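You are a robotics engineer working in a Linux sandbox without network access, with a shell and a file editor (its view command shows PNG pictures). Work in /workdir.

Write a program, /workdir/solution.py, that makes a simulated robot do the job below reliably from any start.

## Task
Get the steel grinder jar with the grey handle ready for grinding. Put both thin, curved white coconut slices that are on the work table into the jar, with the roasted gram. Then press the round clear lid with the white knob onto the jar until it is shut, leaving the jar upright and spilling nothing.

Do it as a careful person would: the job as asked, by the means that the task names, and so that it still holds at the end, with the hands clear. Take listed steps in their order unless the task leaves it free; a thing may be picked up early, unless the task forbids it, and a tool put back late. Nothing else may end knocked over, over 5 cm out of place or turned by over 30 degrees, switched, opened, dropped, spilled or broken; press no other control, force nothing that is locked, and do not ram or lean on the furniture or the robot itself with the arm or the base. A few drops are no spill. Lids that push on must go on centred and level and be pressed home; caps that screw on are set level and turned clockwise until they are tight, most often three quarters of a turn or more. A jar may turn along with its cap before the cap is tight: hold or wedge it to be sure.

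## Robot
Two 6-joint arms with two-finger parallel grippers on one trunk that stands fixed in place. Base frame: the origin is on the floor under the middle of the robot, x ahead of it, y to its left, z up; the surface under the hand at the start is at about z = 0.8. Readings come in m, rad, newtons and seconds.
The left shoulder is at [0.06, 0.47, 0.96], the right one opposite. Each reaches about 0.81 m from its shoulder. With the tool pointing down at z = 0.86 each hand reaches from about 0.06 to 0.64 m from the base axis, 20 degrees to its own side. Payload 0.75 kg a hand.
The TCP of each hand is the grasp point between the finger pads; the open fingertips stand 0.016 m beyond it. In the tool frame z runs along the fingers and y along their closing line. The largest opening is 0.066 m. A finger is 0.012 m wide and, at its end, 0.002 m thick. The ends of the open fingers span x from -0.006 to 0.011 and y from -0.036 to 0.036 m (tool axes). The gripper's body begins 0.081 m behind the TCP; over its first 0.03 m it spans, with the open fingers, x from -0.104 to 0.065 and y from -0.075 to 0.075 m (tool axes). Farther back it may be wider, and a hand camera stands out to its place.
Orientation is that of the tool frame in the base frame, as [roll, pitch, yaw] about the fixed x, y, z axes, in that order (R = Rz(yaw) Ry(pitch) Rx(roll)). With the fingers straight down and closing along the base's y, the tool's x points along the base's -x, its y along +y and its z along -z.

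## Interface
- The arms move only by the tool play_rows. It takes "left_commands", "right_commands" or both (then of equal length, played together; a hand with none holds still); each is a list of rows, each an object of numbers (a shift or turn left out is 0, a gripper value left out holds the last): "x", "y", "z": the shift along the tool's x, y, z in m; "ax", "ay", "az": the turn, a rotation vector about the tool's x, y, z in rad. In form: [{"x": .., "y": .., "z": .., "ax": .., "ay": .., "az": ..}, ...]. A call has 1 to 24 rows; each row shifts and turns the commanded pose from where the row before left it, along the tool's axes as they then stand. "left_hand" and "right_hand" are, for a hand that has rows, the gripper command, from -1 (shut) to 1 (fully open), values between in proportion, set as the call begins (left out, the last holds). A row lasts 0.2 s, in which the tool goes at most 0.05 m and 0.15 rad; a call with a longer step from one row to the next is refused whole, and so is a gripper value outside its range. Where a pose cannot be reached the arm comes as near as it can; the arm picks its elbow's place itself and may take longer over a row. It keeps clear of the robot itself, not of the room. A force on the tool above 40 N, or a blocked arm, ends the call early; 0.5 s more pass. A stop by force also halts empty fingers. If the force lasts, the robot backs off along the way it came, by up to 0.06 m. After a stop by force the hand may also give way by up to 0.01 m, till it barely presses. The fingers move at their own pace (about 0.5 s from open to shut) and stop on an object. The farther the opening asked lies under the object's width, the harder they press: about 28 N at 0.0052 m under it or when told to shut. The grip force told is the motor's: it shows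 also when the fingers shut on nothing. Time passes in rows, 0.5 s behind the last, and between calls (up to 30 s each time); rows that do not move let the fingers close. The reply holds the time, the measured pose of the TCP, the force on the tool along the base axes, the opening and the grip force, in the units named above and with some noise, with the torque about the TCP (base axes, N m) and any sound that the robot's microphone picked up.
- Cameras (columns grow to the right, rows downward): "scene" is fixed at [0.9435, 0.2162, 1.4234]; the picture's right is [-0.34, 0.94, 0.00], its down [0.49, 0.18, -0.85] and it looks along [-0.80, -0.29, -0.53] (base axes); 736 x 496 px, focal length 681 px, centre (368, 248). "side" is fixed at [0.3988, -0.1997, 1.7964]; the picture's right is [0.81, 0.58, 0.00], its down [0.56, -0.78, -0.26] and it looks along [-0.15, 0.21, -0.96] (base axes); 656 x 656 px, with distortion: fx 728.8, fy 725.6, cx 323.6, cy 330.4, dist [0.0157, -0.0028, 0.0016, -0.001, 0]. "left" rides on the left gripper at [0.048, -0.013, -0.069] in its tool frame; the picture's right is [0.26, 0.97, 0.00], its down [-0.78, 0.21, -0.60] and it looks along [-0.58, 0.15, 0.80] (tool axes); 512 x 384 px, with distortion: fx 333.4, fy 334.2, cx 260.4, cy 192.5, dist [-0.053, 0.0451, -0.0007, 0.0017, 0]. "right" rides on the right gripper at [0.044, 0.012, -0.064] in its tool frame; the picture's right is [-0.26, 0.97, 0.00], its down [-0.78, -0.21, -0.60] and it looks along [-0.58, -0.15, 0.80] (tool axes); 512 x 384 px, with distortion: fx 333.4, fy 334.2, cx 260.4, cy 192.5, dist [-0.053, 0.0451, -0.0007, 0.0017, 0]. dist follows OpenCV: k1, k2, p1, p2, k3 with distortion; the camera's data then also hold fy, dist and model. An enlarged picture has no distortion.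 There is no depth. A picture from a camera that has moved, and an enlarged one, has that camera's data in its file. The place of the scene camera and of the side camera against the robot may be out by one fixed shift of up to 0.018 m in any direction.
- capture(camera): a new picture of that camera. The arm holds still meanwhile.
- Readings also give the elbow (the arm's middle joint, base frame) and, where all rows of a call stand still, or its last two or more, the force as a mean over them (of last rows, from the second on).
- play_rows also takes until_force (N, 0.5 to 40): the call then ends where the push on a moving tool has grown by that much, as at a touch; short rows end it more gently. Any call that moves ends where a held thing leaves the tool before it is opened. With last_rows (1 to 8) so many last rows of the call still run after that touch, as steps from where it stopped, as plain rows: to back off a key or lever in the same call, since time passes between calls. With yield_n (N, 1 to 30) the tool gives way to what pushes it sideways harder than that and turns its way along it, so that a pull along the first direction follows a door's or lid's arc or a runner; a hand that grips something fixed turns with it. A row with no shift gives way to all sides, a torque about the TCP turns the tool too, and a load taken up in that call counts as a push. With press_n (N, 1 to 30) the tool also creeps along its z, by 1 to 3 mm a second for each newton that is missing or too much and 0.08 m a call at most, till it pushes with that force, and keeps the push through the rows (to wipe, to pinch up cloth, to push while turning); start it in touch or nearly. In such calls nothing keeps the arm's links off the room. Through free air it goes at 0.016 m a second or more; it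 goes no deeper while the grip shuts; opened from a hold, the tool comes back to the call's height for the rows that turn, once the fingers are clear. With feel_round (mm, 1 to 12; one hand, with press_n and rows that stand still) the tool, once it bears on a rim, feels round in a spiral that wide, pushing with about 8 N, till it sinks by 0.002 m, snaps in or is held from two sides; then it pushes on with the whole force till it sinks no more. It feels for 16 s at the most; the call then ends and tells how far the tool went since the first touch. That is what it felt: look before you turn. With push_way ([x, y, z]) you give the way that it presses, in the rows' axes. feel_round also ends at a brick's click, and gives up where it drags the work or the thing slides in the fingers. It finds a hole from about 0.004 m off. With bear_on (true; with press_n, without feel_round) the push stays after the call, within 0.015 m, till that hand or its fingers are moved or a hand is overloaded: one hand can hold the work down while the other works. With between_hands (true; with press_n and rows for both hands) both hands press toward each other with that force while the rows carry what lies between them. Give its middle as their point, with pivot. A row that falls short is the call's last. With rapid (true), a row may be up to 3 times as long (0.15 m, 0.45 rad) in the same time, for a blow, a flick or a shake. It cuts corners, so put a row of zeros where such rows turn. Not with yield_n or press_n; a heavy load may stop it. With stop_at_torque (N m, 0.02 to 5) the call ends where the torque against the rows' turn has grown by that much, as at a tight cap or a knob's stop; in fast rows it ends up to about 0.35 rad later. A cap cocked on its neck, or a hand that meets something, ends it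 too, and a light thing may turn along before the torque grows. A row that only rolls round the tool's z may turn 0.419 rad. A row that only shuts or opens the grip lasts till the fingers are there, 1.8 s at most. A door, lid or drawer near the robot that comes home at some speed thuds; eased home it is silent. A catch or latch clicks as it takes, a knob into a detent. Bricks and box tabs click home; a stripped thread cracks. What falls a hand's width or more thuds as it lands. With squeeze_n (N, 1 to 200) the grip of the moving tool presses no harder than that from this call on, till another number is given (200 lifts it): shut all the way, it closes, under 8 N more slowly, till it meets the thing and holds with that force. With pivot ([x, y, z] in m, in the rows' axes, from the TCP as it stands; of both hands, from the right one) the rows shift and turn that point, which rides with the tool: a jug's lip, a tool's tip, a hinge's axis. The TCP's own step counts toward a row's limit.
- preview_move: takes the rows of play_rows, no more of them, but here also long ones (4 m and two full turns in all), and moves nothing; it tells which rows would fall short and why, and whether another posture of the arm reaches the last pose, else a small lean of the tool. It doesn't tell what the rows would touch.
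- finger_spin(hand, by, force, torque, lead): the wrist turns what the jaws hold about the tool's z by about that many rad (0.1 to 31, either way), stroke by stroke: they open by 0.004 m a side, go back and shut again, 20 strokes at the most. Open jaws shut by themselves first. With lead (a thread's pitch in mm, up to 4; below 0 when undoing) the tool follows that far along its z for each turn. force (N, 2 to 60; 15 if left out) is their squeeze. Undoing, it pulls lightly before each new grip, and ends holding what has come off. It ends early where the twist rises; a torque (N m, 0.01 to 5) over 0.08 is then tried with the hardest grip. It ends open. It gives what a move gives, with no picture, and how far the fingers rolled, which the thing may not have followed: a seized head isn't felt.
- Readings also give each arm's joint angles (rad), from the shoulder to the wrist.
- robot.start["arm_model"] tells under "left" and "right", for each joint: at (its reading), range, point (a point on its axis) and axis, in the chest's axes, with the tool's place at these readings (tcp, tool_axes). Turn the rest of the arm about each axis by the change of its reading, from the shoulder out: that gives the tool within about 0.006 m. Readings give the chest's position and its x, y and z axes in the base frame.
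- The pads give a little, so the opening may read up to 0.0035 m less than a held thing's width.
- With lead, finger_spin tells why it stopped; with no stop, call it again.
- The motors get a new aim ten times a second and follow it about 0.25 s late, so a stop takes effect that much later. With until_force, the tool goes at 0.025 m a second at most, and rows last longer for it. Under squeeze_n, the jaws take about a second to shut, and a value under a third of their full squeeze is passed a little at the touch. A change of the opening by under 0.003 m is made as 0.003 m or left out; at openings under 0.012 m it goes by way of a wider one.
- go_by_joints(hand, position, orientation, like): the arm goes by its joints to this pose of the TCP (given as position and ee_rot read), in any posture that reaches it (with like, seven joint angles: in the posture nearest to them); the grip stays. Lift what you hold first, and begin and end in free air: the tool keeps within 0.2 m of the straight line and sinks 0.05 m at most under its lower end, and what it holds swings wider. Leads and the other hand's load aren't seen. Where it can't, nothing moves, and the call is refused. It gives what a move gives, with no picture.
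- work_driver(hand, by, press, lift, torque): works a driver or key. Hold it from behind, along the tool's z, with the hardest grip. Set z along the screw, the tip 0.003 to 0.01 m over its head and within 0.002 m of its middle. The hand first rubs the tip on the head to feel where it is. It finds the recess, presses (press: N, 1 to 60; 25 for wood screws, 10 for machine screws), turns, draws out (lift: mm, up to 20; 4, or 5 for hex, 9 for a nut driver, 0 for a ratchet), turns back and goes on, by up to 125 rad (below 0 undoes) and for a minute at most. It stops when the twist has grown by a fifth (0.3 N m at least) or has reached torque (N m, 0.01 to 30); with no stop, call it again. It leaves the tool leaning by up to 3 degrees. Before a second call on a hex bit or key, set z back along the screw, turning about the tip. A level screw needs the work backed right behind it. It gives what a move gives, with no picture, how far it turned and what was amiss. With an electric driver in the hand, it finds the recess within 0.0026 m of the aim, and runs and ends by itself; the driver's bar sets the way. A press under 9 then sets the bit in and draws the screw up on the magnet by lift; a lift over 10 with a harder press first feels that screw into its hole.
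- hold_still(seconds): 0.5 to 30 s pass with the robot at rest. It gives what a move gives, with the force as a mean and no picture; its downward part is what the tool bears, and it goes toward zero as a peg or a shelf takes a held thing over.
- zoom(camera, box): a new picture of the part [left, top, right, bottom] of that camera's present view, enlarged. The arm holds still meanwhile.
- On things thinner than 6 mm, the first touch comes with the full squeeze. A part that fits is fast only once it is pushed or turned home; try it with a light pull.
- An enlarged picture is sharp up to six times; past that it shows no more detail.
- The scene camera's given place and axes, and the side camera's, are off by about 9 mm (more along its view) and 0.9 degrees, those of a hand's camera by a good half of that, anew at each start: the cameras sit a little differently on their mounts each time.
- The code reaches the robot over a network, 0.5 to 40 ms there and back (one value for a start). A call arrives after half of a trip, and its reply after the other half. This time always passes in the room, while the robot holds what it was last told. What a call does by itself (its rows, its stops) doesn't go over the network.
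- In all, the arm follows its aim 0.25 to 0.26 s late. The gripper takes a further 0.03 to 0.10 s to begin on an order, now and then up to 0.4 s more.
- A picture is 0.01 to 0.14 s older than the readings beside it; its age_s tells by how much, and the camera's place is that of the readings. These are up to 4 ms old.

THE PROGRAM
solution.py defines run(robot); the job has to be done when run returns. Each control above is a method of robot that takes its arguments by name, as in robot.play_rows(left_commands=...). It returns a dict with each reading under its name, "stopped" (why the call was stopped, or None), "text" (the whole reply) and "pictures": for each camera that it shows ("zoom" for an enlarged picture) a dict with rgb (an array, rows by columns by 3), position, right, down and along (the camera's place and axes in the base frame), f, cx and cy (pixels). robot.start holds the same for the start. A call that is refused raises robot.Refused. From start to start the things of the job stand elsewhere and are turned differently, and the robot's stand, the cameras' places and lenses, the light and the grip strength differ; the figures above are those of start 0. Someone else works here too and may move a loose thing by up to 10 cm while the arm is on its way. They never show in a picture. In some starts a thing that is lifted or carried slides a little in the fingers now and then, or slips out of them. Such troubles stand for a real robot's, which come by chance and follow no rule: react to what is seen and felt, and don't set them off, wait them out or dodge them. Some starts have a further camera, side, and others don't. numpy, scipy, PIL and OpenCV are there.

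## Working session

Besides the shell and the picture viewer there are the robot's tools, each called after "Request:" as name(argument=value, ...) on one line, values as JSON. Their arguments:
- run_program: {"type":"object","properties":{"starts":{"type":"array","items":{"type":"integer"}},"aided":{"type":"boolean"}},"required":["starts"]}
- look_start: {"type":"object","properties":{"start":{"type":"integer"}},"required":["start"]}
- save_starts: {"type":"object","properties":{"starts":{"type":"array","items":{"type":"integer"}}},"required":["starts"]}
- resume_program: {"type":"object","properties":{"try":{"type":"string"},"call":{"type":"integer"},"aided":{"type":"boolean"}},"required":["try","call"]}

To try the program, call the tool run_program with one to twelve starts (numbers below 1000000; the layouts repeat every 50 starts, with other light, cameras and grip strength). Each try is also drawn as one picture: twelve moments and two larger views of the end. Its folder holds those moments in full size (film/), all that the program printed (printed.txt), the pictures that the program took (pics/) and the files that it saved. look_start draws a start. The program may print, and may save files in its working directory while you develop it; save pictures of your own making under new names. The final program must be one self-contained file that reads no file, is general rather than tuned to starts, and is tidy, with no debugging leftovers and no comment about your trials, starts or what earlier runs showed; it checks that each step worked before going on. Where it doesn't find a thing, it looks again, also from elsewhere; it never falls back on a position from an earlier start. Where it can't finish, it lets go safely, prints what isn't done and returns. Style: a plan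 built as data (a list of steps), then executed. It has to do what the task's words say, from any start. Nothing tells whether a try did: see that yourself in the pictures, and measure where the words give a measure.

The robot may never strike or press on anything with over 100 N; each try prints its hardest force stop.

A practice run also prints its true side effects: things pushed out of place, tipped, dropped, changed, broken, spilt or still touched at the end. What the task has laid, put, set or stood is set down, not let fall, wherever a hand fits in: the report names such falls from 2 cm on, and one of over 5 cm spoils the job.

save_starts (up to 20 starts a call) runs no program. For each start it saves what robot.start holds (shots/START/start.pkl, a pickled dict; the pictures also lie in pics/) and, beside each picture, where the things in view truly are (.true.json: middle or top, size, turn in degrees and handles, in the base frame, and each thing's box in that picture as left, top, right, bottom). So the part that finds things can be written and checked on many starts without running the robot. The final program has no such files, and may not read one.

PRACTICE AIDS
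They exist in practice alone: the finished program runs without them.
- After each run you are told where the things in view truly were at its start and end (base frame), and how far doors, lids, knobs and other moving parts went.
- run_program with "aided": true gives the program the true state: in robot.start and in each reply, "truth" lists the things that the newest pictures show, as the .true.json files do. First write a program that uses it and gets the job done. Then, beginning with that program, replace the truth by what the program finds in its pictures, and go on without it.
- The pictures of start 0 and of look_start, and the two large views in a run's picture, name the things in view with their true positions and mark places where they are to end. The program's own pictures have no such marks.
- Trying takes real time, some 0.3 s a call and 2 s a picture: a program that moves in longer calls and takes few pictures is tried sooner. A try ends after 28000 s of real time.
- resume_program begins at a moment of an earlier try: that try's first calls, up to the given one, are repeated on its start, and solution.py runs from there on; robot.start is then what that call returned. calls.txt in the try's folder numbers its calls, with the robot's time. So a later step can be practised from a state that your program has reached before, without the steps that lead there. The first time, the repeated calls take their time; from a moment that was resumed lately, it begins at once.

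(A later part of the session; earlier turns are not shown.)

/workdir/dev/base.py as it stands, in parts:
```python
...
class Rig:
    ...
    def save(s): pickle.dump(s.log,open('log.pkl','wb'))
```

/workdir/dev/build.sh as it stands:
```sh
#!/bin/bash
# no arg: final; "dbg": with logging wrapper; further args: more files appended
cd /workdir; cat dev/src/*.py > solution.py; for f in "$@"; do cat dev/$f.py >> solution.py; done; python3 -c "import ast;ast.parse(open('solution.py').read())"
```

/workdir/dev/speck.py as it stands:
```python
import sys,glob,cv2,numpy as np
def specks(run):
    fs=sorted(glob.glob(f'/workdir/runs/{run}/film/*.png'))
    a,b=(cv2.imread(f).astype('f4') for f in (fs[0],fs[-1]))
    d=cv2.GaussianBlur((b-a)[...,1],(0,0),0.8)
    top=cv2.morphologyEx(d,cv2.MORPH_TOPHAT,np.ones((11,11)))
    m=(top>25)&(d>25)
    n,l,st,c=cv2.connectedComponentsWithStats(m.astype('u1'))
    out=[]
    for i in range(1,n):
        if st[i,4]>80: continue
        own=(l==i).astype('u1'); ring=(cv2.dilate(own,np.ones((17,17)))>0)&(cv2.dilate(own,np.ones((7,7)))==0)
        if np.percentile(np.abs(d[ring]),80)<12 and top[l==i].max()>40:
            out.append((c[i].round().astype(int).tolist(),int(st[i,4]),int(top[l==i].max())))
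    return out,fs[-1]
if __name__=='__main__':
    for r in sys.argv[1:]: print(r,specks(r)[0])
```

Request:
resume_program(try="054_start41", call=159, aided=true)

```text
start 41: the program ran to its end; ended at 358 s after 4 calls; force stops 0; side effects: none; picture: runs/064_start41/film.png
truly, at the start (base frame, m): coconut slice middle [0.316, -0.082, 0.803], turned -177.0 degrees; grinder jar middle [0.363, 0.077, 0.856], turned -178.0 degrees; coconut slice middle [0.492, -0.132, 0.803], turned 170.0 degrees; lid latch middle [0.436, 0.078, 0.904], slid to 0.0 (shut 0.0, open 0.009); jar spindle middle [0.34, 0.076, 0.831], turned to -0.0 degrees (shut 0.0, open 360.0); grinder jar lid middle [0.44, 0.25, 0.823], turned -90.0 degrees
truly, at the end (base frame, m): coconut slice middle [0.324, 0.097, 0.858], turned 32.0 degrees; grinder jar middle [0.363, 0.077, 0.856], turned -178.0 degrees; coconut slice middle [0.492, -0.132, 0.803], turned 170.0 degrees; lid latch middle [0.436, 0.078, 0.904], slid to 0.0 (shut 0.0, open 0.009); jar spindle middle [0.34, 0.076, 0.831], turned to 0.0 degrees (shut 0.0, open 360.0); grinder jar lid middle [0.44, 0.25, 0.823], turned -90.0 degrees; tablespoon middle [0.671, -0.095, 0.809], turned -101.0 degrees
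truly, parts that move: lid latch slides from 0 (shut) to 9 (open) mm: 0 at the start, 0 to 0 on the way, 0 at the end; jar spindle turns from 0 (shut) to 360 (open) degrees: -0 at the start, -0 to -0 on the way, 0 at the end
4 [0, 0.76] after [([0.324, 0.097, 0.858], [0.849, 0.868], 24)] specks [([339.0, 303.0], 76)]
```

Request:
resume_program(try="054_start41", call=159, aided=true)

```text
start 41: the program ran to its end; ended at 363 s after 5 calls; force stops 0; side effects: none; picture: runs/065_start41/film.png
truly, at the start (base frame, m): coconut slice middle [0.316, -0.082, 0.803], turned -177.0 degrees; grinder jar middle [0.363, 0.077, 0.856], turned -178.0 degrees; coconut slice middle [0.492, -0.132, 0.803], turned 170.0 degrees; lid latch middle [0.436, 0.078, 0.904], slid to 0.0 (shut 0.0, open 0.009); jar spindle middle [0.34, 0.076, 0.831], turned to -0.0 degrees (shut 0.0, open 360.0); grinder jar lid middle [0.44, 0.25, 0.823], turned -90.0 degrees
truly, at the end (base frame, m): coconut slice middle [0.329, 0.102, 0.858], turned 29.0 degrees; grinder jar middle [0.363, 0.076, 0.856], turned -178.0 degrees; coconut slice middle [0.492, -0.132, 0.803], turned 170.0 degrees; lid latch middle [0.436, 0.078, 0.904], slid to 0.0 (shut 0.0, open 0.009); jar spindle middle [0.34, 0.076, 0.831], turned to 0.2 degrees (shut 0.0, open 360.0); grinder jar lid middle [0.44, 0.25, 0.823], turned -90.0 degrees; tablespoon middle [0.671, -0.095, 0.809], turned -101.0 degrees
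truly, parts that move: lid latch slides from 0 (shut) to 9 (open) mm: 0 at the start, 0 to 0 on the way, 0 at the end; jar spindle turns from 0 (shut) to 360 (open) degrees: -0 at the start, -0 to 0.2 on the way, 0.2 at the end
5 [24, 0.76] after [([0.329, 0.102, 0.858], [0.848, 0.868], 42)] specks []
```

Request:
resume_program(try="054_start41", call=159, aided=true)

```text
start 41: the program ran to its end; ended at 358 s after 4 calls; force stops 0; side effects: none; picture: runs/066_start41/film.png
truly, at the start (base frame, m): coconut slice middle [0.316, -0.082, 0.803], turned -177.0 degrees; grinder jar middle [0.363, 0.077, 0.856], turned -178.0 degrees; coconut slice middle [0.492, -0.132, 0.803], turned 170.0 degrees; lid latch middle [0.436, 0.078, 0.904], slid to 0.0 (shut 0.0, open 0.009); jar spindle middle [0.34, 0.076, 0.831], turned to -0.0 degrees (shut 0.0, open 360.0); grinder jar lid middle [0.44, 0.25, 0.823], turned -90.0 degrees
truly, at the end (base frame, m): coconut slice middle [0.325, 0.097, 0.858], turned 30.0 degrees; grinder jar middle [0.363, 0.077, 0.856], turned -178.0 degrees; coconut slice middle [0.492, -0.132, 0.803], turned 170.0 degrees; lid latch middle [0.436, 0.078, 0.904], slid to 0.0 (shut 0.0, open 0.009); jar spindle middle [0.34, 0.076, 0.831], turned to 0.1 degrees (shut 0.0, open 360.0); grinder jar lid middle [0.44, 0.25, 0.823], turned -90.0 degrees; tablespoon middle [0.671, -0.095, 0.809], turned -101.0 degrees
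truly, parts that move: lid latch slides from 0 (shut) to 9 (open) mm: 0 at the start, 0 to 0 on the way, 0 at the end; jar spindle turns from 0 (shut) to 360 (open) degrees: -0 at the start, -0 to 0.1 on the way, 0.1 at the end
6 [0, 0.89] after [([0.325, 0.097, 0.858], [0.848, 0.869], 31)] specks []
```

Request:
resume_program(try="054_start41", call=159, aided=true)

```text
start 41: the program ran to its end; ended at 363 s after 5 calls; force stops 0; side effects: none; picture: runs/067_start41/film.png
truly, at the start (base frame, m): coconut slice middle [0.316, -0.082, 0.803], turned -177.0 degrees; grinder jar middle [0.363, 0.077, 0.856], turned -178.0 degrees; coconut slice middle [0.492, -0.132, 0.803], turned 170.0 degrees; lid latch middle [0.436, 0.078, 0.904], slid to 0.0 (shut 0.0, open 0.009); jar spindle middle [0.34, 0.076, 0.831], turned to -0.0 degrees (shut 0.0, open 360.0); grinder jar lid middle [0.44, 0.25, 0.823], turned -90.0 degrees
truly, at the end (base frame, m): coconut slice middle [0.33, 0.098, 0.858], turned 24.0 degrees; grinder jar middle [0.363, 0.076, 0.856], turned -178.0 degrees; coconut slice middle [0.492, -0.132, 0.803], turned 170.0 degrees; lid latch middle [0.436, 0.078, 0.904], slid to 0.0 (shut 0.0, open 0.009); jar spindle middle [0.34, 0.076, 0.831], turned to 0.1 degrees (shut 0.0, open 360.0); grinder jar lid middle [0.44, 0.25, 0.823], turned -90.0 degrees; tablespoon middle [0.671, -0.095, 0.809], turned -101.0 degrees
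truly, parts that move: lid latch slides from 0 (shut) to 9 (open) mm: 0 at the start, 0 to 0 on the way, 0 at the end; jar spindle turns from 0 (shut) to 360 (open) degrees: -0 at the start, -0 to 0.1 on the way, 0.1 at the end
7 [24, 0.89] after [([0.33, 0.098, 0.858], [0.846, 0.871], 49)] specks [([74.0, 428.0], 151)]
```

Request:
resume_program(try="054_start41", call=159, aided=true)

```text
start 41: the program ran to its end; ended at 358 s after 4 calls; force stops 0; side effects: none; picture: runs/068_start41/film.png
truly, at the start (base frame, m): coconut slice middle [0.316, -0.082, 0.803], turned -177.0 degrees; grinder jar middle [0.363, 0.077, 0.856], turned -178.0 degrees; coconut slice middle [0.492, -0.132, 0.803], turned 170.0 degrees; lid latch middle [0.436, 0.078, 0.904], slid to 0.0 (shut 0.0, open 0.009); jar spindle middle [0.34, 0.076, 0.831], turned to -0.0 degrees (shut 0.0, open 360.0); grinder jar lid middle [0.44, 0.25, 0.823], turned -90.0 degrees
truly, at the end (base frame, m): coconut slice middle [0.324, 0.097, 0.858], turned 34.0 degrees; grinder jar middle [0.363, 0.077, 0.856], turned -178.0 degrees; coconut slice middle [0.492, -0.132, 0.803], turned 170.0 degrees; lid latch middle [0.436, 0.078, 0.904], slid to 0.0 (shut 0.0, open 0.009); jar spindle middle [0.34, 0.076, 0.831], turned to 0.0 degrees (shut 0.0, open 360.0); grinder jar lid middle [0.44, 0.25, 0.823], turned -90.0 degrees; tablespoon middle [0.671, -0.095, 0.809], turned -101.0 degrees
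truly, parts that move: lid latch slides from 0 (shut) to 9 (open) mm: 0 at the start, 0 to 0 on the way, 0 at the end; jar spindle turns from 0 (shut) to 360 (open) degrees: -0 at the start, -0 to -0 on the way, 0 at the end
8 [0, 1.02] after [([0.324, 0.097, 0.858], [0.848, 0.868], 28)] specks [([362.0, 265.0], 75), ([299.0, 439.0], 122)]
```

Request:
resume_program(try="054_start41", call=159, aided=true)

```text
start 41: the program ran to its end; ended at 363 s after 5 calls; force stops 0; side effects: none; picture: runs/069_start41/film.png
truly, at the start (base frame, m): coconut slice middle [0.316, -0.082, 0.803], turned -177.0 degrees; grinder jar middle [0.363, 0.077, 0.856], turned -178.0 degrees; coconut slice middle [0.492, -0.132, 0.803], turned 170.0 degrees; lid latch middle [0.436, 0.078, 0.904], slid to 0.0 (shut 0.0, open 0.009); jar spindle middle [0.34, 0.076, 0.831], turned to -0.0 degrees (shut 0.0, open 360.0); grinder jar lid middle [0.44, 0.25, 0.823], turned -90.0 degrees
truly, at the end (base frame, m): coconut slice middle [0.329, 0.099, 0.858], turned 29.0 degrees; grinder jar middle [0.363, 0.076, 0.856], turned -178.0 degrees; coconut slice middle [0.492, -0.132, 0.803], turned 170.0 degrees; lid latch middle [0.436, 0.078, 0.904], slid to 0.0 (shut 0.0, open 0.009); jar spindle middle [0.34, 0.076, 0.831], turned to 0.1 degrees (shut 0.0, open 360.0); grinder jar lid middle [0.44, 0.25, 0.823], turned -90.0 degrees; tablespoon middle [0.671, -0.095, 0.809], turned -101.0 degrees
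truly, parts that move: lid latch slides from 0 (shut) to 9 (open) mm: 0 at the start, 0 to 0 on the way, 0 at the end; jar spindle turns from 0 (shut) to 360 (open) degrees: -0 at the start, -0 to 0.1 on the way, 0.1 at the end
9 [24, 1.02] after [([0.329, 0.099, 0.858], [0.847, 0.87], 43)] specks [([326.0, 298.0], 72)]
```

Request:
resume_program(try="054_start41", call=159, aided=true)

```text
start 41: the program ran to its end; ended at 358 s after 4 calls; force stops 0; side effects: none; picture: runs/070_start41/film.png
truly, at the start (base frame, m): coconut slice middle [0.316, -0.082, 0.803], turned -177.0 degrees; grinder jar middle [0.363, 0.077, 0.856], turned -178.0 degrees; coconut slice middle [0.492, -0.132, 0.803], turned 170.0 degrees; lid latch middle [0.436, 0.078, 0.904], slid to 0.0 (shut 0.0, open 0.009); jar spindle middle [0.34, 0.076, 0.831], turned to -0.0 degrees (shut 0.0, open 360.0); grinder jar lid middle [0.44, 0.25, 0.823], turned -90.0 degrees
truly, at the end (base frame, m): coconut slice middle [0.325, 0.097, 0.859], turned 31.0 degrees; grinder jar middle [0.363, 0.077, 0.856], turned -178.0 degrees; coconut slice middle [0.492, -0.132, 0.803], turned 170.0 degrees; lid latch middle [0.436, 0.078, 0.904], slid to 0.0 (shut 0.0, open 0.009); jar spindle middle [0.34, 0.076, 0.831], turned to 0.1 degrees (shut 0.0, open 360.0); grinder jar lid middle [0.44, 0.25, 0.823], turned -90.0 degrees; tablespoon middle [0.671, -0.095, 0.809], turned -101.0 degrees
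truly, parts that move: lid latch slides from 0 (shut) to 9 (open) mm: 0 at the start, 0 to 0 on the way, 0 at the end; jar spindle turns from 0 (shut) to 360 (open) degrees: -0 at the start, -0 to 0.1 on the way, 0.1 at the end
10 [0, 1.15] after [([0.325, 0.097, 0.859], [0.85, 0.867], 18)] specks []
```

Request:
resume_program(try="054_start41", call=159, aided=true)

```text
start 41: the program ran to its end; ended at 363 s after 5 calls; force stops 0; side effects: none; picture: runs/071_start41/film.png
truly, at the start (base frame, m): coconut slice middle [0.316, -0.082, 0.803], turned -177.0 degrees; grinder jar middle [0.363, 0.077, 0.856], turned -178.0 degrees; coconut slice middle [0.492, -0.132, 0.803], turned 170.0 degrees; lid latch middle [0.436, 0.078, 0.904], slid to 0.0 (shut 0.0, open 0.009); jar spindle middle [0.34, 0.076, 0.831], turned to -0.0 degrees (shut 0.0, open 360.0); grinder jar lid middle [0.44, 0.25, 0.823], turned -90.0 degrees
truly, at the end (base frame, m): coconut slice middle [0.331, 0.1, 0.859], turned 25.0 degrees; grinder jar middle [0.363, 0.077, 0.856], turned -178.0 degrees; coconut slice middle [0.492, -0.132, 0.803], turned 170.0 degrees; lid latch middle [0.436, 0.078, 0.904], slid to 0.0 (shut 0.0, open 0.009); jar spindle middle [0.34, 0.076, 0.831], turned to -0.0 degrees (shut 0.0, open 360.0); grinder jar lid middle [0.44, 0.25, 0.823], turned -90.0 degrees; tablespoon middle [0.671, -0.095, 0.809], turned -101.0 degrees
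truly, parts that move: lid latch slides from 0 (shut) to 9 (open) mm: 0 at the start, 0 to 0 on the way, 0 at the end; jar spindle turns from 0 (shut) to 360 (open) degrees: -0 at the start, -0 to -0 on the way, -0 at the end
11 [24, 1.15] after [([0.331, 0.1, 0.859], [0.847, 0.871], 44)] specks []
```

```bash
cd /workdir && dev/build.sh && cmp solution.py dev/final_v62.py && cmp solution.py runs/054_start41/solution.py && echo restored
```

```text
restored
```

Request:
run_program(starts=[42,43,44,45,46,47,48,49])

```text
start 42: the program ran to its end; ended at 354 s after 204 calls; force stops 0; side effects: none; picture: runs/072_start42/film.png
truly, at the start (base frame, m): coconut slice middle [0.31, -0.203, 0.803], turned 139.0 degrees; grinder jar middle [0.287, 0.024, 0.856], turned -173.0 degrees; coconut slice middle [0.377, -0.199, 0.803], turned -118.0 degrees; lid latch middle [0.359, 0.032, 0.904], slid to 0.0 (shut 0.0, open 0.009); jar spindle middle [0.264, 0.021, 0.831], turned to -0.0 degrees (shut 0.0, open 360.0); grinder jar lid middle [0.39, 0.2, 0.823], turned -90.0 degrees; tablespoon middle [0.621, -0.145, 0.809], turned -101.0 degrees; dough ball middle [0.555, -0.41, 0.816]
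truly, at the end (base frame, m): coconut slice middle [0.257, 0.006, 0.85], turned 6.0 degrees; grinder jar middle [0.286, 0.026, 0.856], turned -173.0 degrees; coconut slice middle [0.292, 0.006, 0.86], turned -132.0 degrees; dough ball middle [0.549, -0.486, 0.816]; dough ball middle [0.555, -0.41, 0.816]; steel bowl middle [0.565, 0.55, 0.828], turned -90.0 degrees; small steel plate middle [0.575, -0.45, 0.809], turned -90.0 degrees; dough ball middle [0.614, -0.451, 0.817]
truly, parts that move: lid latch slides from 0 (shut) to 9 (open) mm: 0 at the start, 0 to 0 on the way, 0 at the end; jar spindle turns from 0 (shut) to 360 (open) degrees: -0 at the start, -0 to -0 on the way, 0 at the end; pulse button slides from 0 (shut) to 4 (open) mm: -0 at the start, -0 to -0 on the way, -0 at the end; speed dial turns from 0 (shut) to 135 (open) degrees: 0 at the start, 0 to 0 on the way, 0 at the end
Done: both slices are in the jar and its lid is shut.

start 43: the program ran to its end; ended at 1000 s after 468 calls; force stops 0; side effects: coconut was dropped, not set down; coconut slice was let fall 5 cm into its place; picture: runs/072_start43/film.png
truly, at the start (base frame, m): coconut slice middle [0.473, -0.123, 0.803], turned -121.0 degrees; grinder jar middle [0.31, 0.051, 0.856], turned 80.0 degrees; coconut slice middle [0.385, -0.079, 0.803], turned 22.0 degrees; lid latch middle [0.296, -0.021, 0.904], slid to 0.0 (shut 0.0, open 0.009); jar spindle middle [0.314, 0.073, 0.831], turned to -0.0 degrees (shut 0.0, open 360.0); grinder jar lid middle [0.39, 0.3, 0.823], turned -90.0 degrees
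truly, at the end (base frame, m): coconut slice middle [0.314, 0.091, 0.857], turned 159.0 degrees; grinder jar middle [0.309, 0.053, 0.856], turned 80.0 degrees; coconut slice middle [0.318, 0.049, 0.858], turned 143.0 degrees; dough ball middle [0.549, -0.386, 0.816]; dough ball middle [0.555, -0.31, 0.816]; small steel plate middle [0.575, -0.35, 0.809], turned -90.0 degrees
truly, parts that move: lid latch slides from 0 (shut) to 9 (open) mm: 0 at the start, 0 to 0 on the way, 0 at the end; jar spindle turns from 0 (shut) to 360 (open) degrees: -0 at the start, -0 to -0 on the way, -0 at the end
put the first slice into the jar: the right arm was stopped in row 11 (right hand): the held thing left the tool; the commanded pose is now the measured one
put the first slice into the jar: the right arm was stopped in row 11 (right hand): the held thing left the tool; the commanded pose is now the measured one
put the first slice into the jar: the right arm was stopped in row 8 (right hand): the held thing left the tool; the commanded pose is now the measured one
Done: both slices are in the jar and its lid is shut.

start 44: the program ran to its end; ended at 2104 s after 910 calls; force stops 0; side effects: none; picture: runs/072_start44/film.png
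truly, at the start (base frame, m): coconut slice middle [0.51, -0.113, 0.803], turned -133.0 degrees; grinder jar middle [0.334, -0.027, 0.856], turned -94.0 degrees; coconut slice middle [0.279, -0.186, 0.803], turned -60.0 degrees; lid latch middle [0.34, 0.045, 0.904], slid to 0.0 (shut 0.0, open 0.009); jar spindle middle [0.332, -0.05, 0.831], turned to -0.0 degrees (shut 0.0, open 360.0); grinder jar lid middle [0.39, 0.15, 0.823], turned -90.0 degrees; tablespoon middle [0.621, -0.195, 0.809], turned -101.0 degrees
truly, at the end (base frame, m): coconut slice middle [0.51, -0.113, 0.803], turned -133.0 degrees; grinder jar middle [0.334, -0.027, 0.856], turned -94.0 degrees; coconut slice middle [0.422, -0.095, 0.803], turned 103.0 degrees; dough ball middle [0.549, -0.536, 0.816]; dough ball middle [0.555, -0.46, 0.816]; small steel plate middle [0.575, -0.5, 0.809], turned -90.0 degrees; dough ball middle [0.614, -0.501, 0.817]
truly, parts that move: lid latch slides from 0 (shut) to 9 (open) mm: 0 at the start, 0 to 0 on the way, 0 at the end; jar spindle turns from 0 (shut) to 360 (open) degrees: -0 at the start, -0 to -0 on the way, -0 at the end
put the first slice into the jar: the right arm was stopped in row 9 (right hand): the held thing left the tool; the commanded pose is now the measured one
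put the first slice into the jar: the right arm was stopped in row 5 (right hand): the held thing left the tool; the commanded pose is now the measured one
put the first slice into the jar: the fingers have missed the slice
put the first slice into the jar: the right arm was stopped in row 4 (right hand): the held thing left the tool; the commanded pose is now the measured one
put the first slice into the jar: the right arm was stopped in row 4 (right hand): the held thing left the tool; the commanded pose is now the measured one
put the first slice into the jar: the right arm was stopped in row 3 (right hand): the held thing left the tool; the commanded pose is now the measured one
put the first slice into the jar: the right arm was stopped in row 5 (right hand): the held thing left the tool; the commanded pose is now the measured one
put the first slice into the jar: the right arm was stopped in row 4 (right hand): the held thing left the tool; the commanded pose is now the measured one
put the first slice into the jar: the fingers have missed the slice
put the first slice into the jar: the right arm was stopped in row 5 (right hand): the held thing left the tool; the commanded pose is now the measured one
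put the first slice into the jar: the fingers have missed the slice
put the first slice into the jar: the left arm was stopped in row 4 (right hand): the held thing left the tool; the commanded pose is now the measured one
put the first slice into the jar: the right arm was stopped in row 5 (right hand): the held thing left the tool; the commanded pose is now the measured one
Not done: put the first slice into the jar; put the second slice into the jar; press the lid shut; take the hands clear.

start 45: the program ran to its end; ended at 530 s after 277 calls; force stops 0; side effects: none; picture: runs/072_start45/film.png
truly, at the start (base frame, m): coconut slice middle [0.504, -0.159, 0.803], turned -126.0 degrees; grinder jar middle [0.357, 0.083, 0.856], turned -10.0 degrees; coconut slice middle [0.344, -0.181, 0.803], turned -68.0 degrees; lid latch middle [0.285, 0.097, 0.904], slid to 0.0 (shut 0.0, open 0.009); jar spindle middle [0.379, 0.079, 0.831], turned to -0.0 degrees (shut 0.0, open 360.0); grinder jar lid middle [0.44, 0.25, 0.823], turned -90.0 degrees
truly, at the end (base frame, m): coconut slice middle [0.373, 0.093, 0.86], turned -164.0 degrees; grinder jar middle [0.357, 0.083, 0.856], turned -10.0 degrees; coconut slice middle [0.379, 0.098, 0.857], turned 157.0 degrees; dough ball middle [0.599, -0.437, 0.816]; lid latch middle [0.286, 0.096, 0.904], slid to 0.0 (shut 0.0, open 0.009)
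truly, parts that move: lid latch slides from 0 (shut) to 9 (open) mm: 0 at the start, 0 to 0 on the way, 0 at the end; jar spindle turns from 0 (shut) to 360 (open) degrees: -0 at the start, -0 to -0 on the way, 0 at the end
put the first slice into the jar: the right arm was stopped in row 12 (right hand): the held thing left the tool; the commanded pose is now the measured one
Done: both slices are in the jar and its lid is shut.

start 46: the program ran to its end; ended at 558 s after 295 calls; force stops 0; side effects: none; picture: runs/072_start46/film.png
truly, at the start (base frame, m): coconut slice middle [0.374, -0.246, 0.803], turned -170.0 degrees; grinder jar middle [0.333, 0.05, 0.856], turned 180.0 degrees; coconut slice middle [0.401, -0.068, 0.803], turned 139.0 degrees; lid latch middle [0.406, 0.049, 0.904], slid to 0.0 (shut 0.0, open 0.009); jar spindle middle [0.31, 0.05, 0.831], turned to -0.0 degrees (shut 0.0, open 360.0); grinder jar lid middle [0.39, 0.2, 0.823], turned -90.0 degrees
truly, at the end (base frame, m): coconut slice middle [0.324, 0.064, 0.859], turned -39.0 degrees; grinder jar middle [0.332, 0.048, 0.856], turned -179.0 degrees; coconut slice middle [0.309, 0.039, 0.859], turned 172.0 degrees; dough ball middle [0.549, -0.486, 0.816]; dough ball middle [0.555, -0.41, 0.816]; small steel plate middle [0.575, -0.45, 0.809], turned -90.0 degrees; dough ball middle [0.614, -0.451, 0.817]
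truly, parts that move: lid latch slides from 0 (shut) to 9 (open) mm: 0 at the start, 0 to 0 on the way, 0 at the end; jar spindle turns from 0 (shut) to 360 (open) degrees: -0 at the start, -0.5 to -0 on the way, -0.5 at the end; pulse button slides from 0 (shut) to 4 (open) mm: -0 at the start, -0 to -0 on the way, -0 at the end
Done: both slices are in the jar and its lid is shut.

start 47: the program ran to its end; ended at 616 s after 331 calls; force stops 0; side effects: none; picture: runs/072_start47/film.png
truly, at the start (base frame, m): coconut slice middle [0.547, -0.038, 0.803], turned 1.0 degrees; grinder jar middle [0.385, 0.08, 0.856], turned -2.0 degrees; coconut slice middle [0.301, -0.131, 0.803], turned -79.0 degrees; lid latch middle [0.312, 0.083, 0.904], slid to 0.0 (shut 0.0, open 0.009); jar spindle middle [0.408, 0.079, 0.831], turned to -0.0 degrees (shut 0.0, open 360.0); grinder jar lid middle [0.44, 0.25, 0.823], turned -90.0 degrees
truly, at the end (base frame, m): coconut slice middle [0.442, 0.087, 0.859], turned -87.0 degrees; grinder jar middle [0.386, 0.08, 0.856], turned -1.0 degrees; coconut slice middle [0.428, 0.095, 0.857], turned 155.0 degrees; dough ball middle [0.599, -0.436, 0.816]
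truly, parts that move: lid latch slides from 0 (shut) to 9 (open) mm: 0 at the start, 0 to 0 on the way, 0 at the end; jar spindle turns from 0 (shut) to 360 (open) degrees: -0 at the start, -0 to -0 on the way, -0 at the end
Done: both slices are in the jar and its lid is shut.

start 48: the program ran to its end; ended at 393 s after 220 calls; force stops 0; side effects: none; picture: runs/072_start48/film.png
truly, at the start (base frame, m): coconut slice middle [0.46, -0.106, 0.803], turned -47.0 degrees; grinder jar middle [0.287, -0.05, 0.856], turned -98.0 degrees; coconut slice middle [0.297, -0.212, 0.803], turned 43.0 degrees; lid latch middle [0.298, 0.022, 0.904], slid to 0.0 (shut 0.0, open 0.009); jar spindle middle [0.284, -0.073, 0.831], turned to -0.0 degrees (shut 0.0, open 360.0); grinder jar lid middle [0.39, 0.15, 0.823], turned -90.0 degrees; dough ball middle [0.555, -0.46, 0.816]; tablespoon middle [0.621, -0.195, 0.809], turned -101.0 degrees; small steel plate middle [0.575, -0.5, 0.809], turned -90.0 degrees; dough ball middle [0.614, -0.501, 0.817]
truly, at the end (base frame, m): coconut slice middle [0.27, -0.084, 0.85], turned 111.0 degrees; grinder jar middle [0.287, -0.049, 0.856], turned -98.0 degrees; coconut slice middle [0.278, -0.099, 0.849], turned -154.0 degrees; dough ball middle [0.549, -0.536, 0.816]; dough ball middle [0.555, -0.46, 0.816]; small steel plate middle [0.575, -0.5, 0.809], turned -90.0 degrees; dough ball middle [0.614, -0.501, 0.817]
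truly, parts that move: lid latch slides from 0 (shut) to 9 (open) mm: 0 at the start, 0 to 0 on the way, 0 at the end; jar spindle turns from 0 (shut) to 360 (open) degrees: -0 at the start, -0 to 0.2 on the way, 0.2 at the end
Done: both slices are in the jar and its lid is shut.

start 49: the program ran to its end; ended at 552 s after 293 calls; force stops 0; side effects: none; picture: runs/072_start49/film.png
truly, at the start (base frame, m): coconut slice middle [0.521, -0.092, 0.803], turned 171.0 degrees; grinder jar middle [0.404, 0.023, 0.856], turned 174.0 degrees; coconut slice middle [0.245, -0.204, 0.803], turned 89.0 degrees; lid latch middle [0.476, 0.015, 0.904], slid to 0.0 (shut 0.0, open 0.009); jar spindle middle [0.381, 0.025, 0.831], turned to -0.0 degrees (shut 0.0, open 360.0); grinder jar lid middle [0.39, 0.2, 0.823], turned -90.0 degrees; tablespoon middle [0.621, -0.145, 0.809], turned -101.0 degrees; dough ball middle [0.555, -0.41, 0.816]
truly, at the end (base frame, m): coconut slice middle [0.393, 0.034, 0.86], turned 102.0 degrees; grinder jar middle [0.403, 0.024, 0.856], turned 174.0 degrees; coconut slice middle [0.358, 0.004, 0.859], turned 132.0 degrees; dough ball middle [0.549, -0.486, 0.816]; dough ball middle [0.555, -0.41, 0.816]; small steel plate middle [0.575, -0.45, 0.809], turned -90.0 degrees; dough ball middle [0.614, -0.451, 0.817]
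truly, parts that move: lid latch slides from 0 (shut) to 9 (open) mm: 0 at the start, 0 to 0 on the way, 0 at the end; jar spindle turns from 0 (shut) to 360 (open) degrees: -0 at the start, -0 to -0 on the way, 0 at the end; pulse button slides from 0 (shut) to 4 (open) mm: -0 at the start, -0 to -0 on the way, -0 at the end; speed dial turns from 0 (shut) to 135 (open) degrees: 0 at the start, 0 to 0 on the way, 0 at the end
Done: both slices are in the jar and its lid is shut.
```

```bash
cd /workdir; python3 dev/speck.py 072_start4{2,3,4,5,6,7,8,9}; ls runs/072_start44/pics/*right.png | xargs -n1 basename | tr '\n' ' '; cat dev/surv.py | head -70
```

```text
072_start42 [([182, 389], 39, 49)]
072_start43 [([269, 249], 9, 43)]
072_start44 [([239, 126], 46, 40), ([326, 151], 5, 43)]
072_start45 []
072_start46 [([192, 212], 10, 89), ([264, 262], 4, 53), ([150, 269], 23, 49), ([303, 269], 20, 40)]
072_start47 [([250, 274], 21, 49)]
072_start48 [([360, 250], 6, 47), ([367, 257], 22, 63)]
072_start49 []
000_right.png 034_right.png 036_right.png 040_right.png 043_right.png 047_right.png 053_right.png 066_right.png 071_right.png 095_right.png 131_right.png 133_right.png 137_right.png 139_right.png 142_right.png 147_right.png 159_right.png 163_right.png 210_right.png 212_right.png 215_right.png 217_right.png 219_right.png 224_right.png 235_right.png 239_right.png 281_right.png 283_right.png 287_right.png 289_right.png 291_right.png 295_right.png 305_right.png 309_right.png 369_right.png 371_right.png 375_right.png 377_right.png 379_right.png 383_right.png 394_right.png 398_right.png 443_right.png 445_right.png 448_right.png 451_right.png 453_right.png 457_right.png 468_right.png 472_right.png 514_right.png 516_right.png 520_right.png 522_right.png 524_right.png 528_right.png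 539_right.png 543_right.png 582_right.png 584_right.png 587_right.png 589_right.png 592_right.png 597_right.png 607_right.png 611_right.png 652_right.png 654_right.png 658_right.png 660_right.png 662_right.png 666_right.png 676_right.png 680_right.png 724_right.png 726_right.png 729_right.png 731_right.png 733_right.png 737_right.png 747_right.png 751_right.png 791_right.png 793_right.png 796_right.png 798_right.png 800_right.png 804_right.png 814_right.png 818_right.png 861_right.png 863_right.png 866_right.png 868_right.png 870_right.png 875_right.png 885_right.png 889_right.png 931_right.png 933_right.png 936_right.png 938_right.png 940_right.png 944_right.png 954_right.png 958_right.png import re,glob,numpy as np,collections,sys
pat=re.compile(r'\s*(\S+) #(\d+)\s+([lr]) \[([^\]]*)\] F \[([^\]]*)\] w (\S+) g (\S+)(.*)')
def carries(f):
    st={}; out=[]
    for l in open(f):
        m=pat.match(l)
        if not m: continue
        t,n,a,p,F,w,g,rest=m.groups(); p=np.array(p.split(),float)/1e3; w=float(w); g=float(g); t=float(t)
        s=st.get(a)
        held=(0.002<w<0.012 or 0.036<w<0.054) and g>2.2
        if s is None:
            if held and p[2]<0.822: st[a]=dict(n=int(n),p=p,d=0,w=w,t=t,T=0,steps=[],zmax=0,g=g,tl=t)
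            continue
        d=np.linalg.norm(p-s['p'])
        if 'held thing left' in rest:
            if s['d']+d>0.005: out.append(dict(s,d=s['d']+d*0.8,lost=1,n1=int(n),z=p[2],dl=d))
            st[a]=None
        elif not held:
            if s['d']>0.01: out.append(dict(s,lost=0,n1=int(n)))
            st[a]=None
        else: s['d']+=d; s['p']=p; s['zmax']=max(s['zmax'],p[2])
    return out
if __name__=='__main__':
    A=collections.defaultdict(list)
    for f in sorted(glob.glob('runs/0*/log.txt')):
        r=f.split('/')[1]
        if int(r[:3]) not in (31,32,36,37,38,39,40,43,46) and int(r[:3])<47: continue
        for c in carries(f):
            mode=('aT' if c['w']+c['g']/12e3>0.0088 else 'aG') if c['w']<0.02 else 'eT' if c['w']<0.046 else 'eG'
            A[int(r.split('start')[1])].append((mode,c['d'],c['lost'],r[:3],c['n']))
    for s in sorted(A): print(s,' '.join('%s%.2f%s'%(m,d,'X' if l else '') for m,d,l,_,_ in A[s] if d>0.06 or l))
    slippy=[s for s in A if any(l and d>0.03 for m,d,l,_,_ in A[s])]
    print('slippy',sorted(slippy))
    edges=[0,0.02,0.06,0.12,0.2,0.3,0.45,0.7,1.2,3]
    for modes in (('aT',),('aG',),('eT',),('eG',)):
        C=[(d,l) for s in slippy for m,d,l,_,_ in A[s] if m in modes]
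        print(modes,len(C),' '.join('%d/%.1f'%(sum(l and a<=d<b for d,l in C),sum(np.clip(d-a,0,b-a) for d,l in C)) for a,b in zip(edges,edges[1:])))
```

View /workdir/runs/072_start44/film.png

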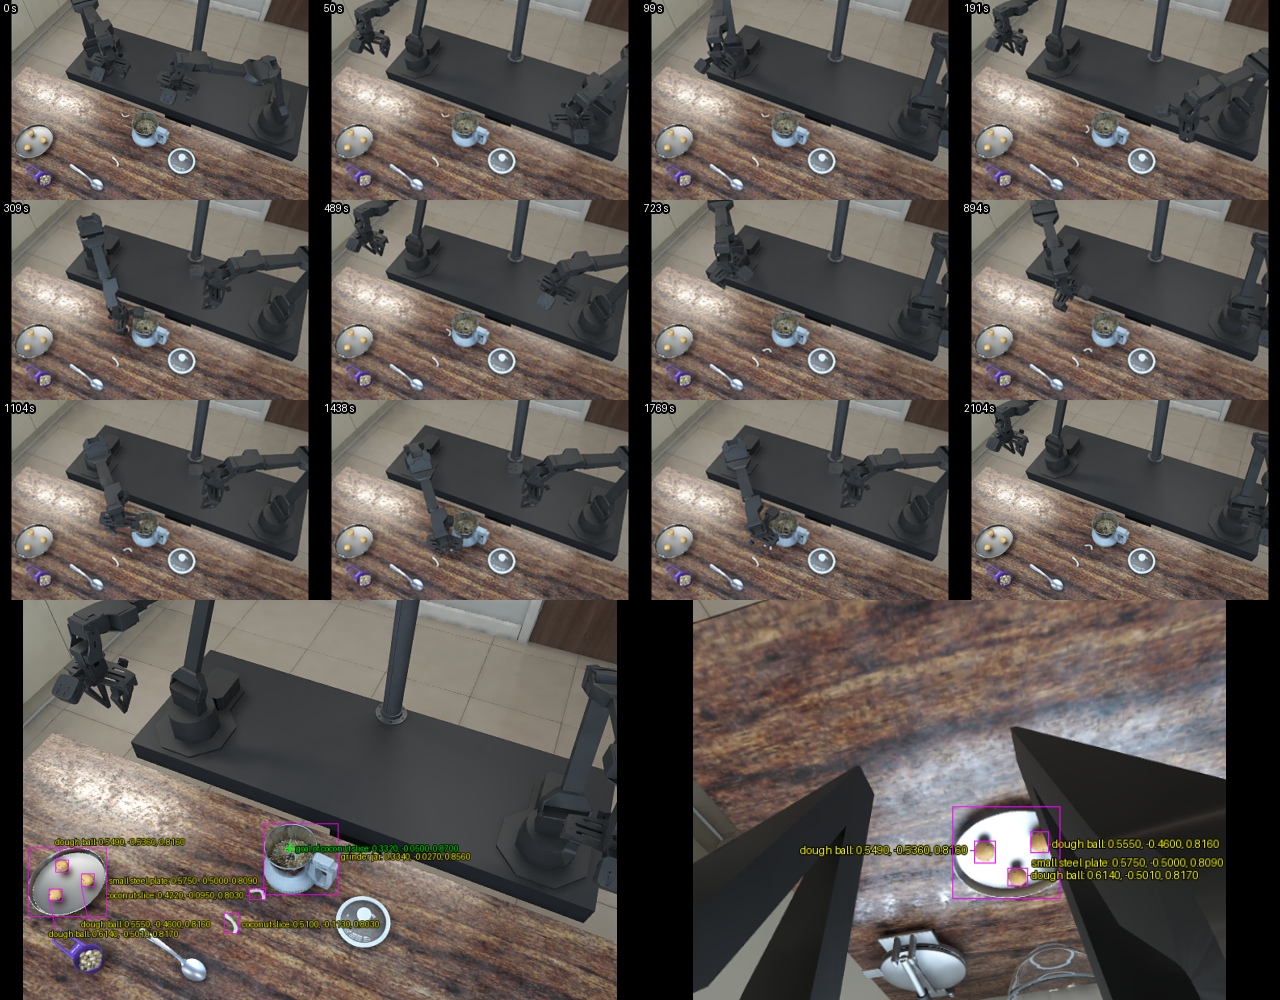

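```bash
cd /workdir && python3 - <<'E'
import re
for run in ('072_start44','072_start43'):
    L=[l.split() for l in open(f'runs/{run}/calls.txt')]
    s=''; t0=0
    for n,t,_,k,*rest in L:
        t=float(t); s+= {'capture':f' C{n}','zoom':' Z'}.get(k,' %.1f'%(t-t0)); t0=t
    for m in re.finditer(r' Z [^CZ]* C(\d+)([^CZ]*)',s):
        if len(m.group(2).split())>9: print(run[-2:],m.group(1),m.group(2))
E
python3 -c "
from PIL import Image
fs=[71,163,239,309,398,472,543,611,680,751,818,889]
o=Image.new('RGB',(1536,864))
for i,f in enumerate(fs): o.paste(Image.open(f'runs/072_start44/pics/{f:03d}_right.png').resize((384,288)),((i%4)*384,(i//4)*288))
o.save('dev/a.png')"
```

```text
44 52  1.4 0.9 1.0 0.9 0.9 0.9 0.9 0.9 1.1 1.5 1.6 1.5 1.5 3.9 1.5 1.1 1.5 4.8 2.3 
44 130  1.5 0.9 1.0 0.9 0.9 0.9 0.9 0.9 1.2 1.5 1.5 4.5 1.8 1.5 1.5 1.5 2.3 2.7 5.4 0.7 1.5 4.3 
44 199  1.3 1.0 0.9 0.9 0.9 0.9 0.9 1.0 1.1 1.5 1.5 3.7 1.5 1.5 2.5 2.6 5.3 0.9 1.5 4.3 
44 264  0.9 1.3 1.1 0.9 0.9 0.9 0.9 1.0 0.9 1.1 1.5 1.5 1.5 0.9 1.6 0.9 0.9 0.9 0.9 0.9 1.2 1.7 1.5 1.3 1.5 1.3 1.6 1.5 1.5 3.1 3.1 1.6 1.5 5.3 0.7 1.5 4.3 
44 348  1.4 1.5 1.6 0.9 1.1 1.7 0.9 1.0 1.3 1.5 1.6 1.5 3.3 1.7 1.5 1.6 1.7 2.3 2.5 5.3 3.9 1.5 4.4 
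44 418  1.4 0.9 1.6 1.5 0.9 0.9 0.9 1.1 1.5 1.5 1.6 3.1 1.3 1.5 1.5 1.8 2.3 2.5 5.3 3.9 1.5 4.4 
44 486  1.6 0.9 0.9 0.9 1.5 1.6 0.9 1.3 1.1 1.5 3.1 1.5 1.5 2.3 2.6 5.3 3.9 1.5 4.3 
44 552  1.6 0.9 0.9 0.9 1.0 0.9 1.5 1.3 1.5 3.3 1.8 1.5 1.6 1.6 2.4 2.5 5.3 3.9 1.5 4.3 
44 619  1.5 1.0 0.9 0.9 0.9 1.5 1.6 1.5 1.3 1.5 1.5 3.5 1.6 1.5 1.5 1.5 2.3 2.5 5.3 4.0 1.5 4.3 
44 688  1.3 1.0 1.1 0.9 0.9 1.3 1.6 1.1 1.5 1.5 4.3 1.5 1.5 2.3 2.5 5.4 3.7 1.5 4.3 
44 753  1.4 0.9 1.0 0.9 0.9 0.9 0.9 1.1 1.5 1.6 3.1 1.5 1.5 1.5 1.8 2.3 2.5 5.3 2.9 1.5 4.3 
44 822  1.3 1.0 0.9 0.9 1.3 1.5 0.9 1.2 1.5 1.5 1.5 3.8 1.4 1.5 1.5 2.3 2.6 5.3 2.9 1.5 4.3 
44 890  1.6 1.0 0.9 1.0 0.9 1.3 1.5 1.1 1.5 1.5 3.4 1.7 1.6 1.5 1.7 2.3 2.5 4.3 5.4 3.1
43 50  1.3 1.1 0.9 0.9 1.0 0.9 0.9 1.0 1.1 1.5 1.6 2.9 1.5 1.2 1.5 5.3 4.9 3.3 1.6 1.5 2.1 1.8 1.7 5.3 0.8 1.5 5.3 
43 124  1.4 0.9 0.9 1.0 0.9 1.4 0.9 1.5 1.1 1.6 1.5 3.1 1.6 1.1 1.5 5.3 2.4 3.7 
43 201  1.2 1.1 1.2 0.9 1.0 0.9 0.9 1.0 1.1 1.5 1.6 1.3 0.9 1.6 0.9 1.1 1.0 0.9 1.0 1.5 1.1 1.4 1.1 1.3 1.2 1.1 1.1 1.2 2.9 3.6 1.5 1.5 5.4 1.5 1.5 5.4 
43 283  1.4 1.1 1.0 0.9 1.3 1.2 1.5 1.5 3.0 1.5 1.1 1.5 5.6 5.1 3.8 
43 370  1.4 0.9 1.0 0.9 0.9 1.2 1.5 1.5 2.6 1.5 1.3 2.4 5.3 1.7 3.8 
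43 422  1.5 0.9 0.9 1.0 0.9 0.9 1.8 1.7 1.7 2.0 4.5 1.2 
```

View /workdir/dev/a.png

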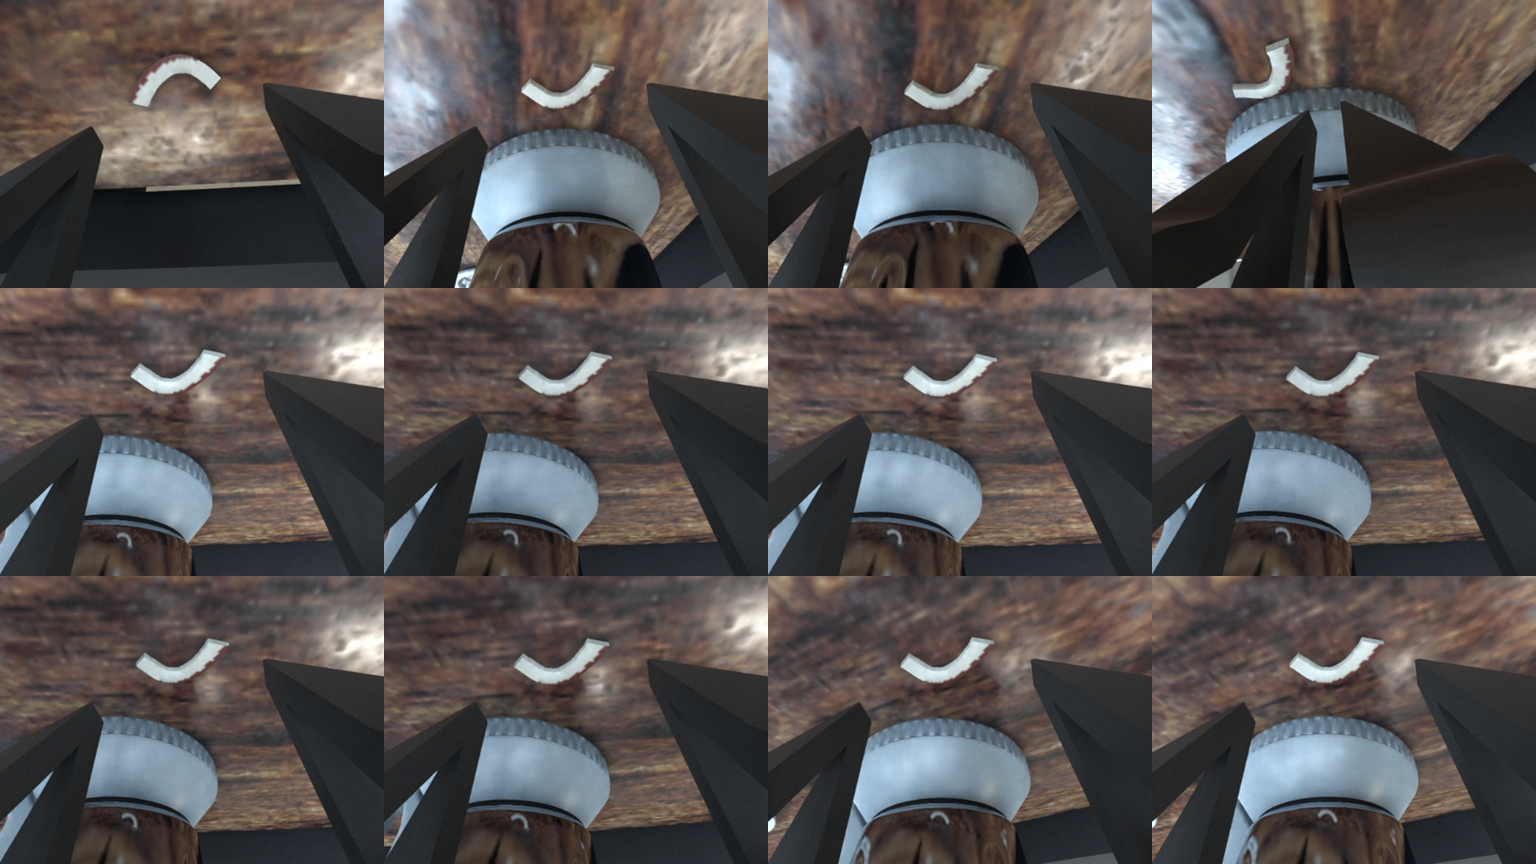

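```bash
cd /workdir && cat dev/e19.py | head -80; echo ------; cat dev/e24.py | head -50; python3 - <<'E'
L=[l.split() for l in open('runs/072_start43/calls.txt')]
s='';t0=0
for n,t,_,k,*r in L:
    t=float(t)
    if 60<int(n)<80 or 136<int(n)<160 or 294<int(n)<322: s+=f' {n}:'+{'capture':'C','zoom':'Z'}.get(k,'%.1f'%(t-t0))
    t0=t
print(s)
E
```

```text
import random, json
def _tr(name):
    return [v for k,v in _ST['last'].items() if k.startswith(name)][0]
_OUT=open('res.jsonl','w')
def _exp(robot):
    job=Job(robot); rnd=random.Random(int(robot.start['left_position'][0]*1e6)+2)
    job.survey()
    for i,arc in enumerate(job.slices):
        name='coconut slice0.05' if arc.radius>0.027 else 'coconut slice0.04'
        arm,g=job.choose_pick([replace(g,opening=0.022) for g in slice_grasps(arc)],lambda g:(),job.lid)
        if arm is None: continue
        job.other(arm).park(); arm.rise(); arm.grip(g.opening); arm.travel(g.pose); way=arm.way_up(g.pose)
        arm.move(way[3],0.02); arm.move(arm.raised(g.pose,0.028),0.02); job.look(arm)
        t0=_ST['t']; c0=_tr(name)[0]
        while _ST['t']<t0+330:
            P=shifted(g.pose,np.r_[(_tr(name)[0]-c0)[:2],-0.002])
            try: left=arm.touch_down(P)
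            except Trouble as e: print('lower',str(e)[:80]); arm.move(arm.raised(g.pose,0.012),0.012); continue
            z=P[2,3]+left
            for rep in range(3):
                sq,c=rnd.choice(_CASES); start=0.022
                R=dict(n=_ST['n'],kind=name[-1],sq=sq,c=c,rep=rep,left=left)
                try:
                    arm.grip(start); R['fz']=arm.force[2]; R['w0']=arm.opening; R['z0']=arm.pose[2,3]-z; t=_ST['t']
                    arm.grip(c,sq); R['dt']=_ST['t']-t; R['w1'],R['g1']=arm.opening,arm.squeeze
                    if arm.opening>0.012: arm.play([arm.command]*5)
                except Trouble as e: R['err']='force' if 'limit' in str(e) else 'left'
                R.update(w=arm.opening,g=arm.squeeze,z1=arm.pose[2,3]-z,tilt=_tr(name)[1])
                print(json.dumps(R),file=_OUT,flush=True)
                if 'err' in R: break
            try: arm.grip(0.022)
            except Trouble: pass
            arm.move(arm.raised(g.pose,0.012),0.012)
            if apart(_tr(name)[0],c0)>0.02: break
        arm.rise()
_CASES=[(7.5,0.0063),(7.5,0.0071),(7.5,0.008),(4,0.0063),(4,0.0071),(11,0.0071)]
_run=_exp
_KEEP=False
------

_lay=Job.lay_slice; _N=[0]
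def _drop(job,arm,drop,outward):
    _N[0]+=1
    if _N[0]%3==0: return _lay(job,arm,drop,outward)
    r=np.random.default_rng(int(job.jar[0,3]*1e6)).uniform(.055,.085)
    arm.move(over_the_rim(job.jar,drop.pose,arm.load,max(GATE,r)*outward),.015)
    arm.move(over_the_rim(job.jar,drop.pose,arm.load,r*outward),.012)
    arm.grip(min(arm.opening+.012,OPEN)); arm.play([arm.command]*5)
    _log('!! DROP r',round(r,3),[(k[-2:],round(apart(c,_ST['last']['jar spindle'][0]),3),c[2]) for k,(c,_) in _ST['last'].items() if k.startswith('coco')])
    raise Trouble('test drop')
Job.lay_slice=_drop
_KEEP=False
 61:1.6 62:2.9 63:1.5 64:1.2 65:1.5 66:5.3 67:4.9 68:3.3 69:1.6 70:1.5 71:2.1 72:1.8 73:1.7 74:5.3 75:0.8 76:1.5 77:5.3 78:C 79:2.8 137:1.6 138:1.1 139:1.5 140:5.3 141:2.4 142:3.7 143:C 144:Z 145:3.1 146:1.5 147:1.6 148:1.7 149:1.5 150:1.6 151:5.3 152:0.9 153:1.6 154:5.3 155:C 156:2.8 157:C 158:5.5 159:3.2 295:1.5 296:5.6 297:5.1 298:3.8 299:C 300:Z 301:3.3 302:1.0 303:1.5 304:2.4 305:1.5 306:1.5 307:1.8 308:1.5 309:1.5 310:5.6 311:1.3 312:1.5 313:5.4 314:C 315:2.8 316:C 317:5.6 318:3.1 319:C 320:3.0 321:C
```

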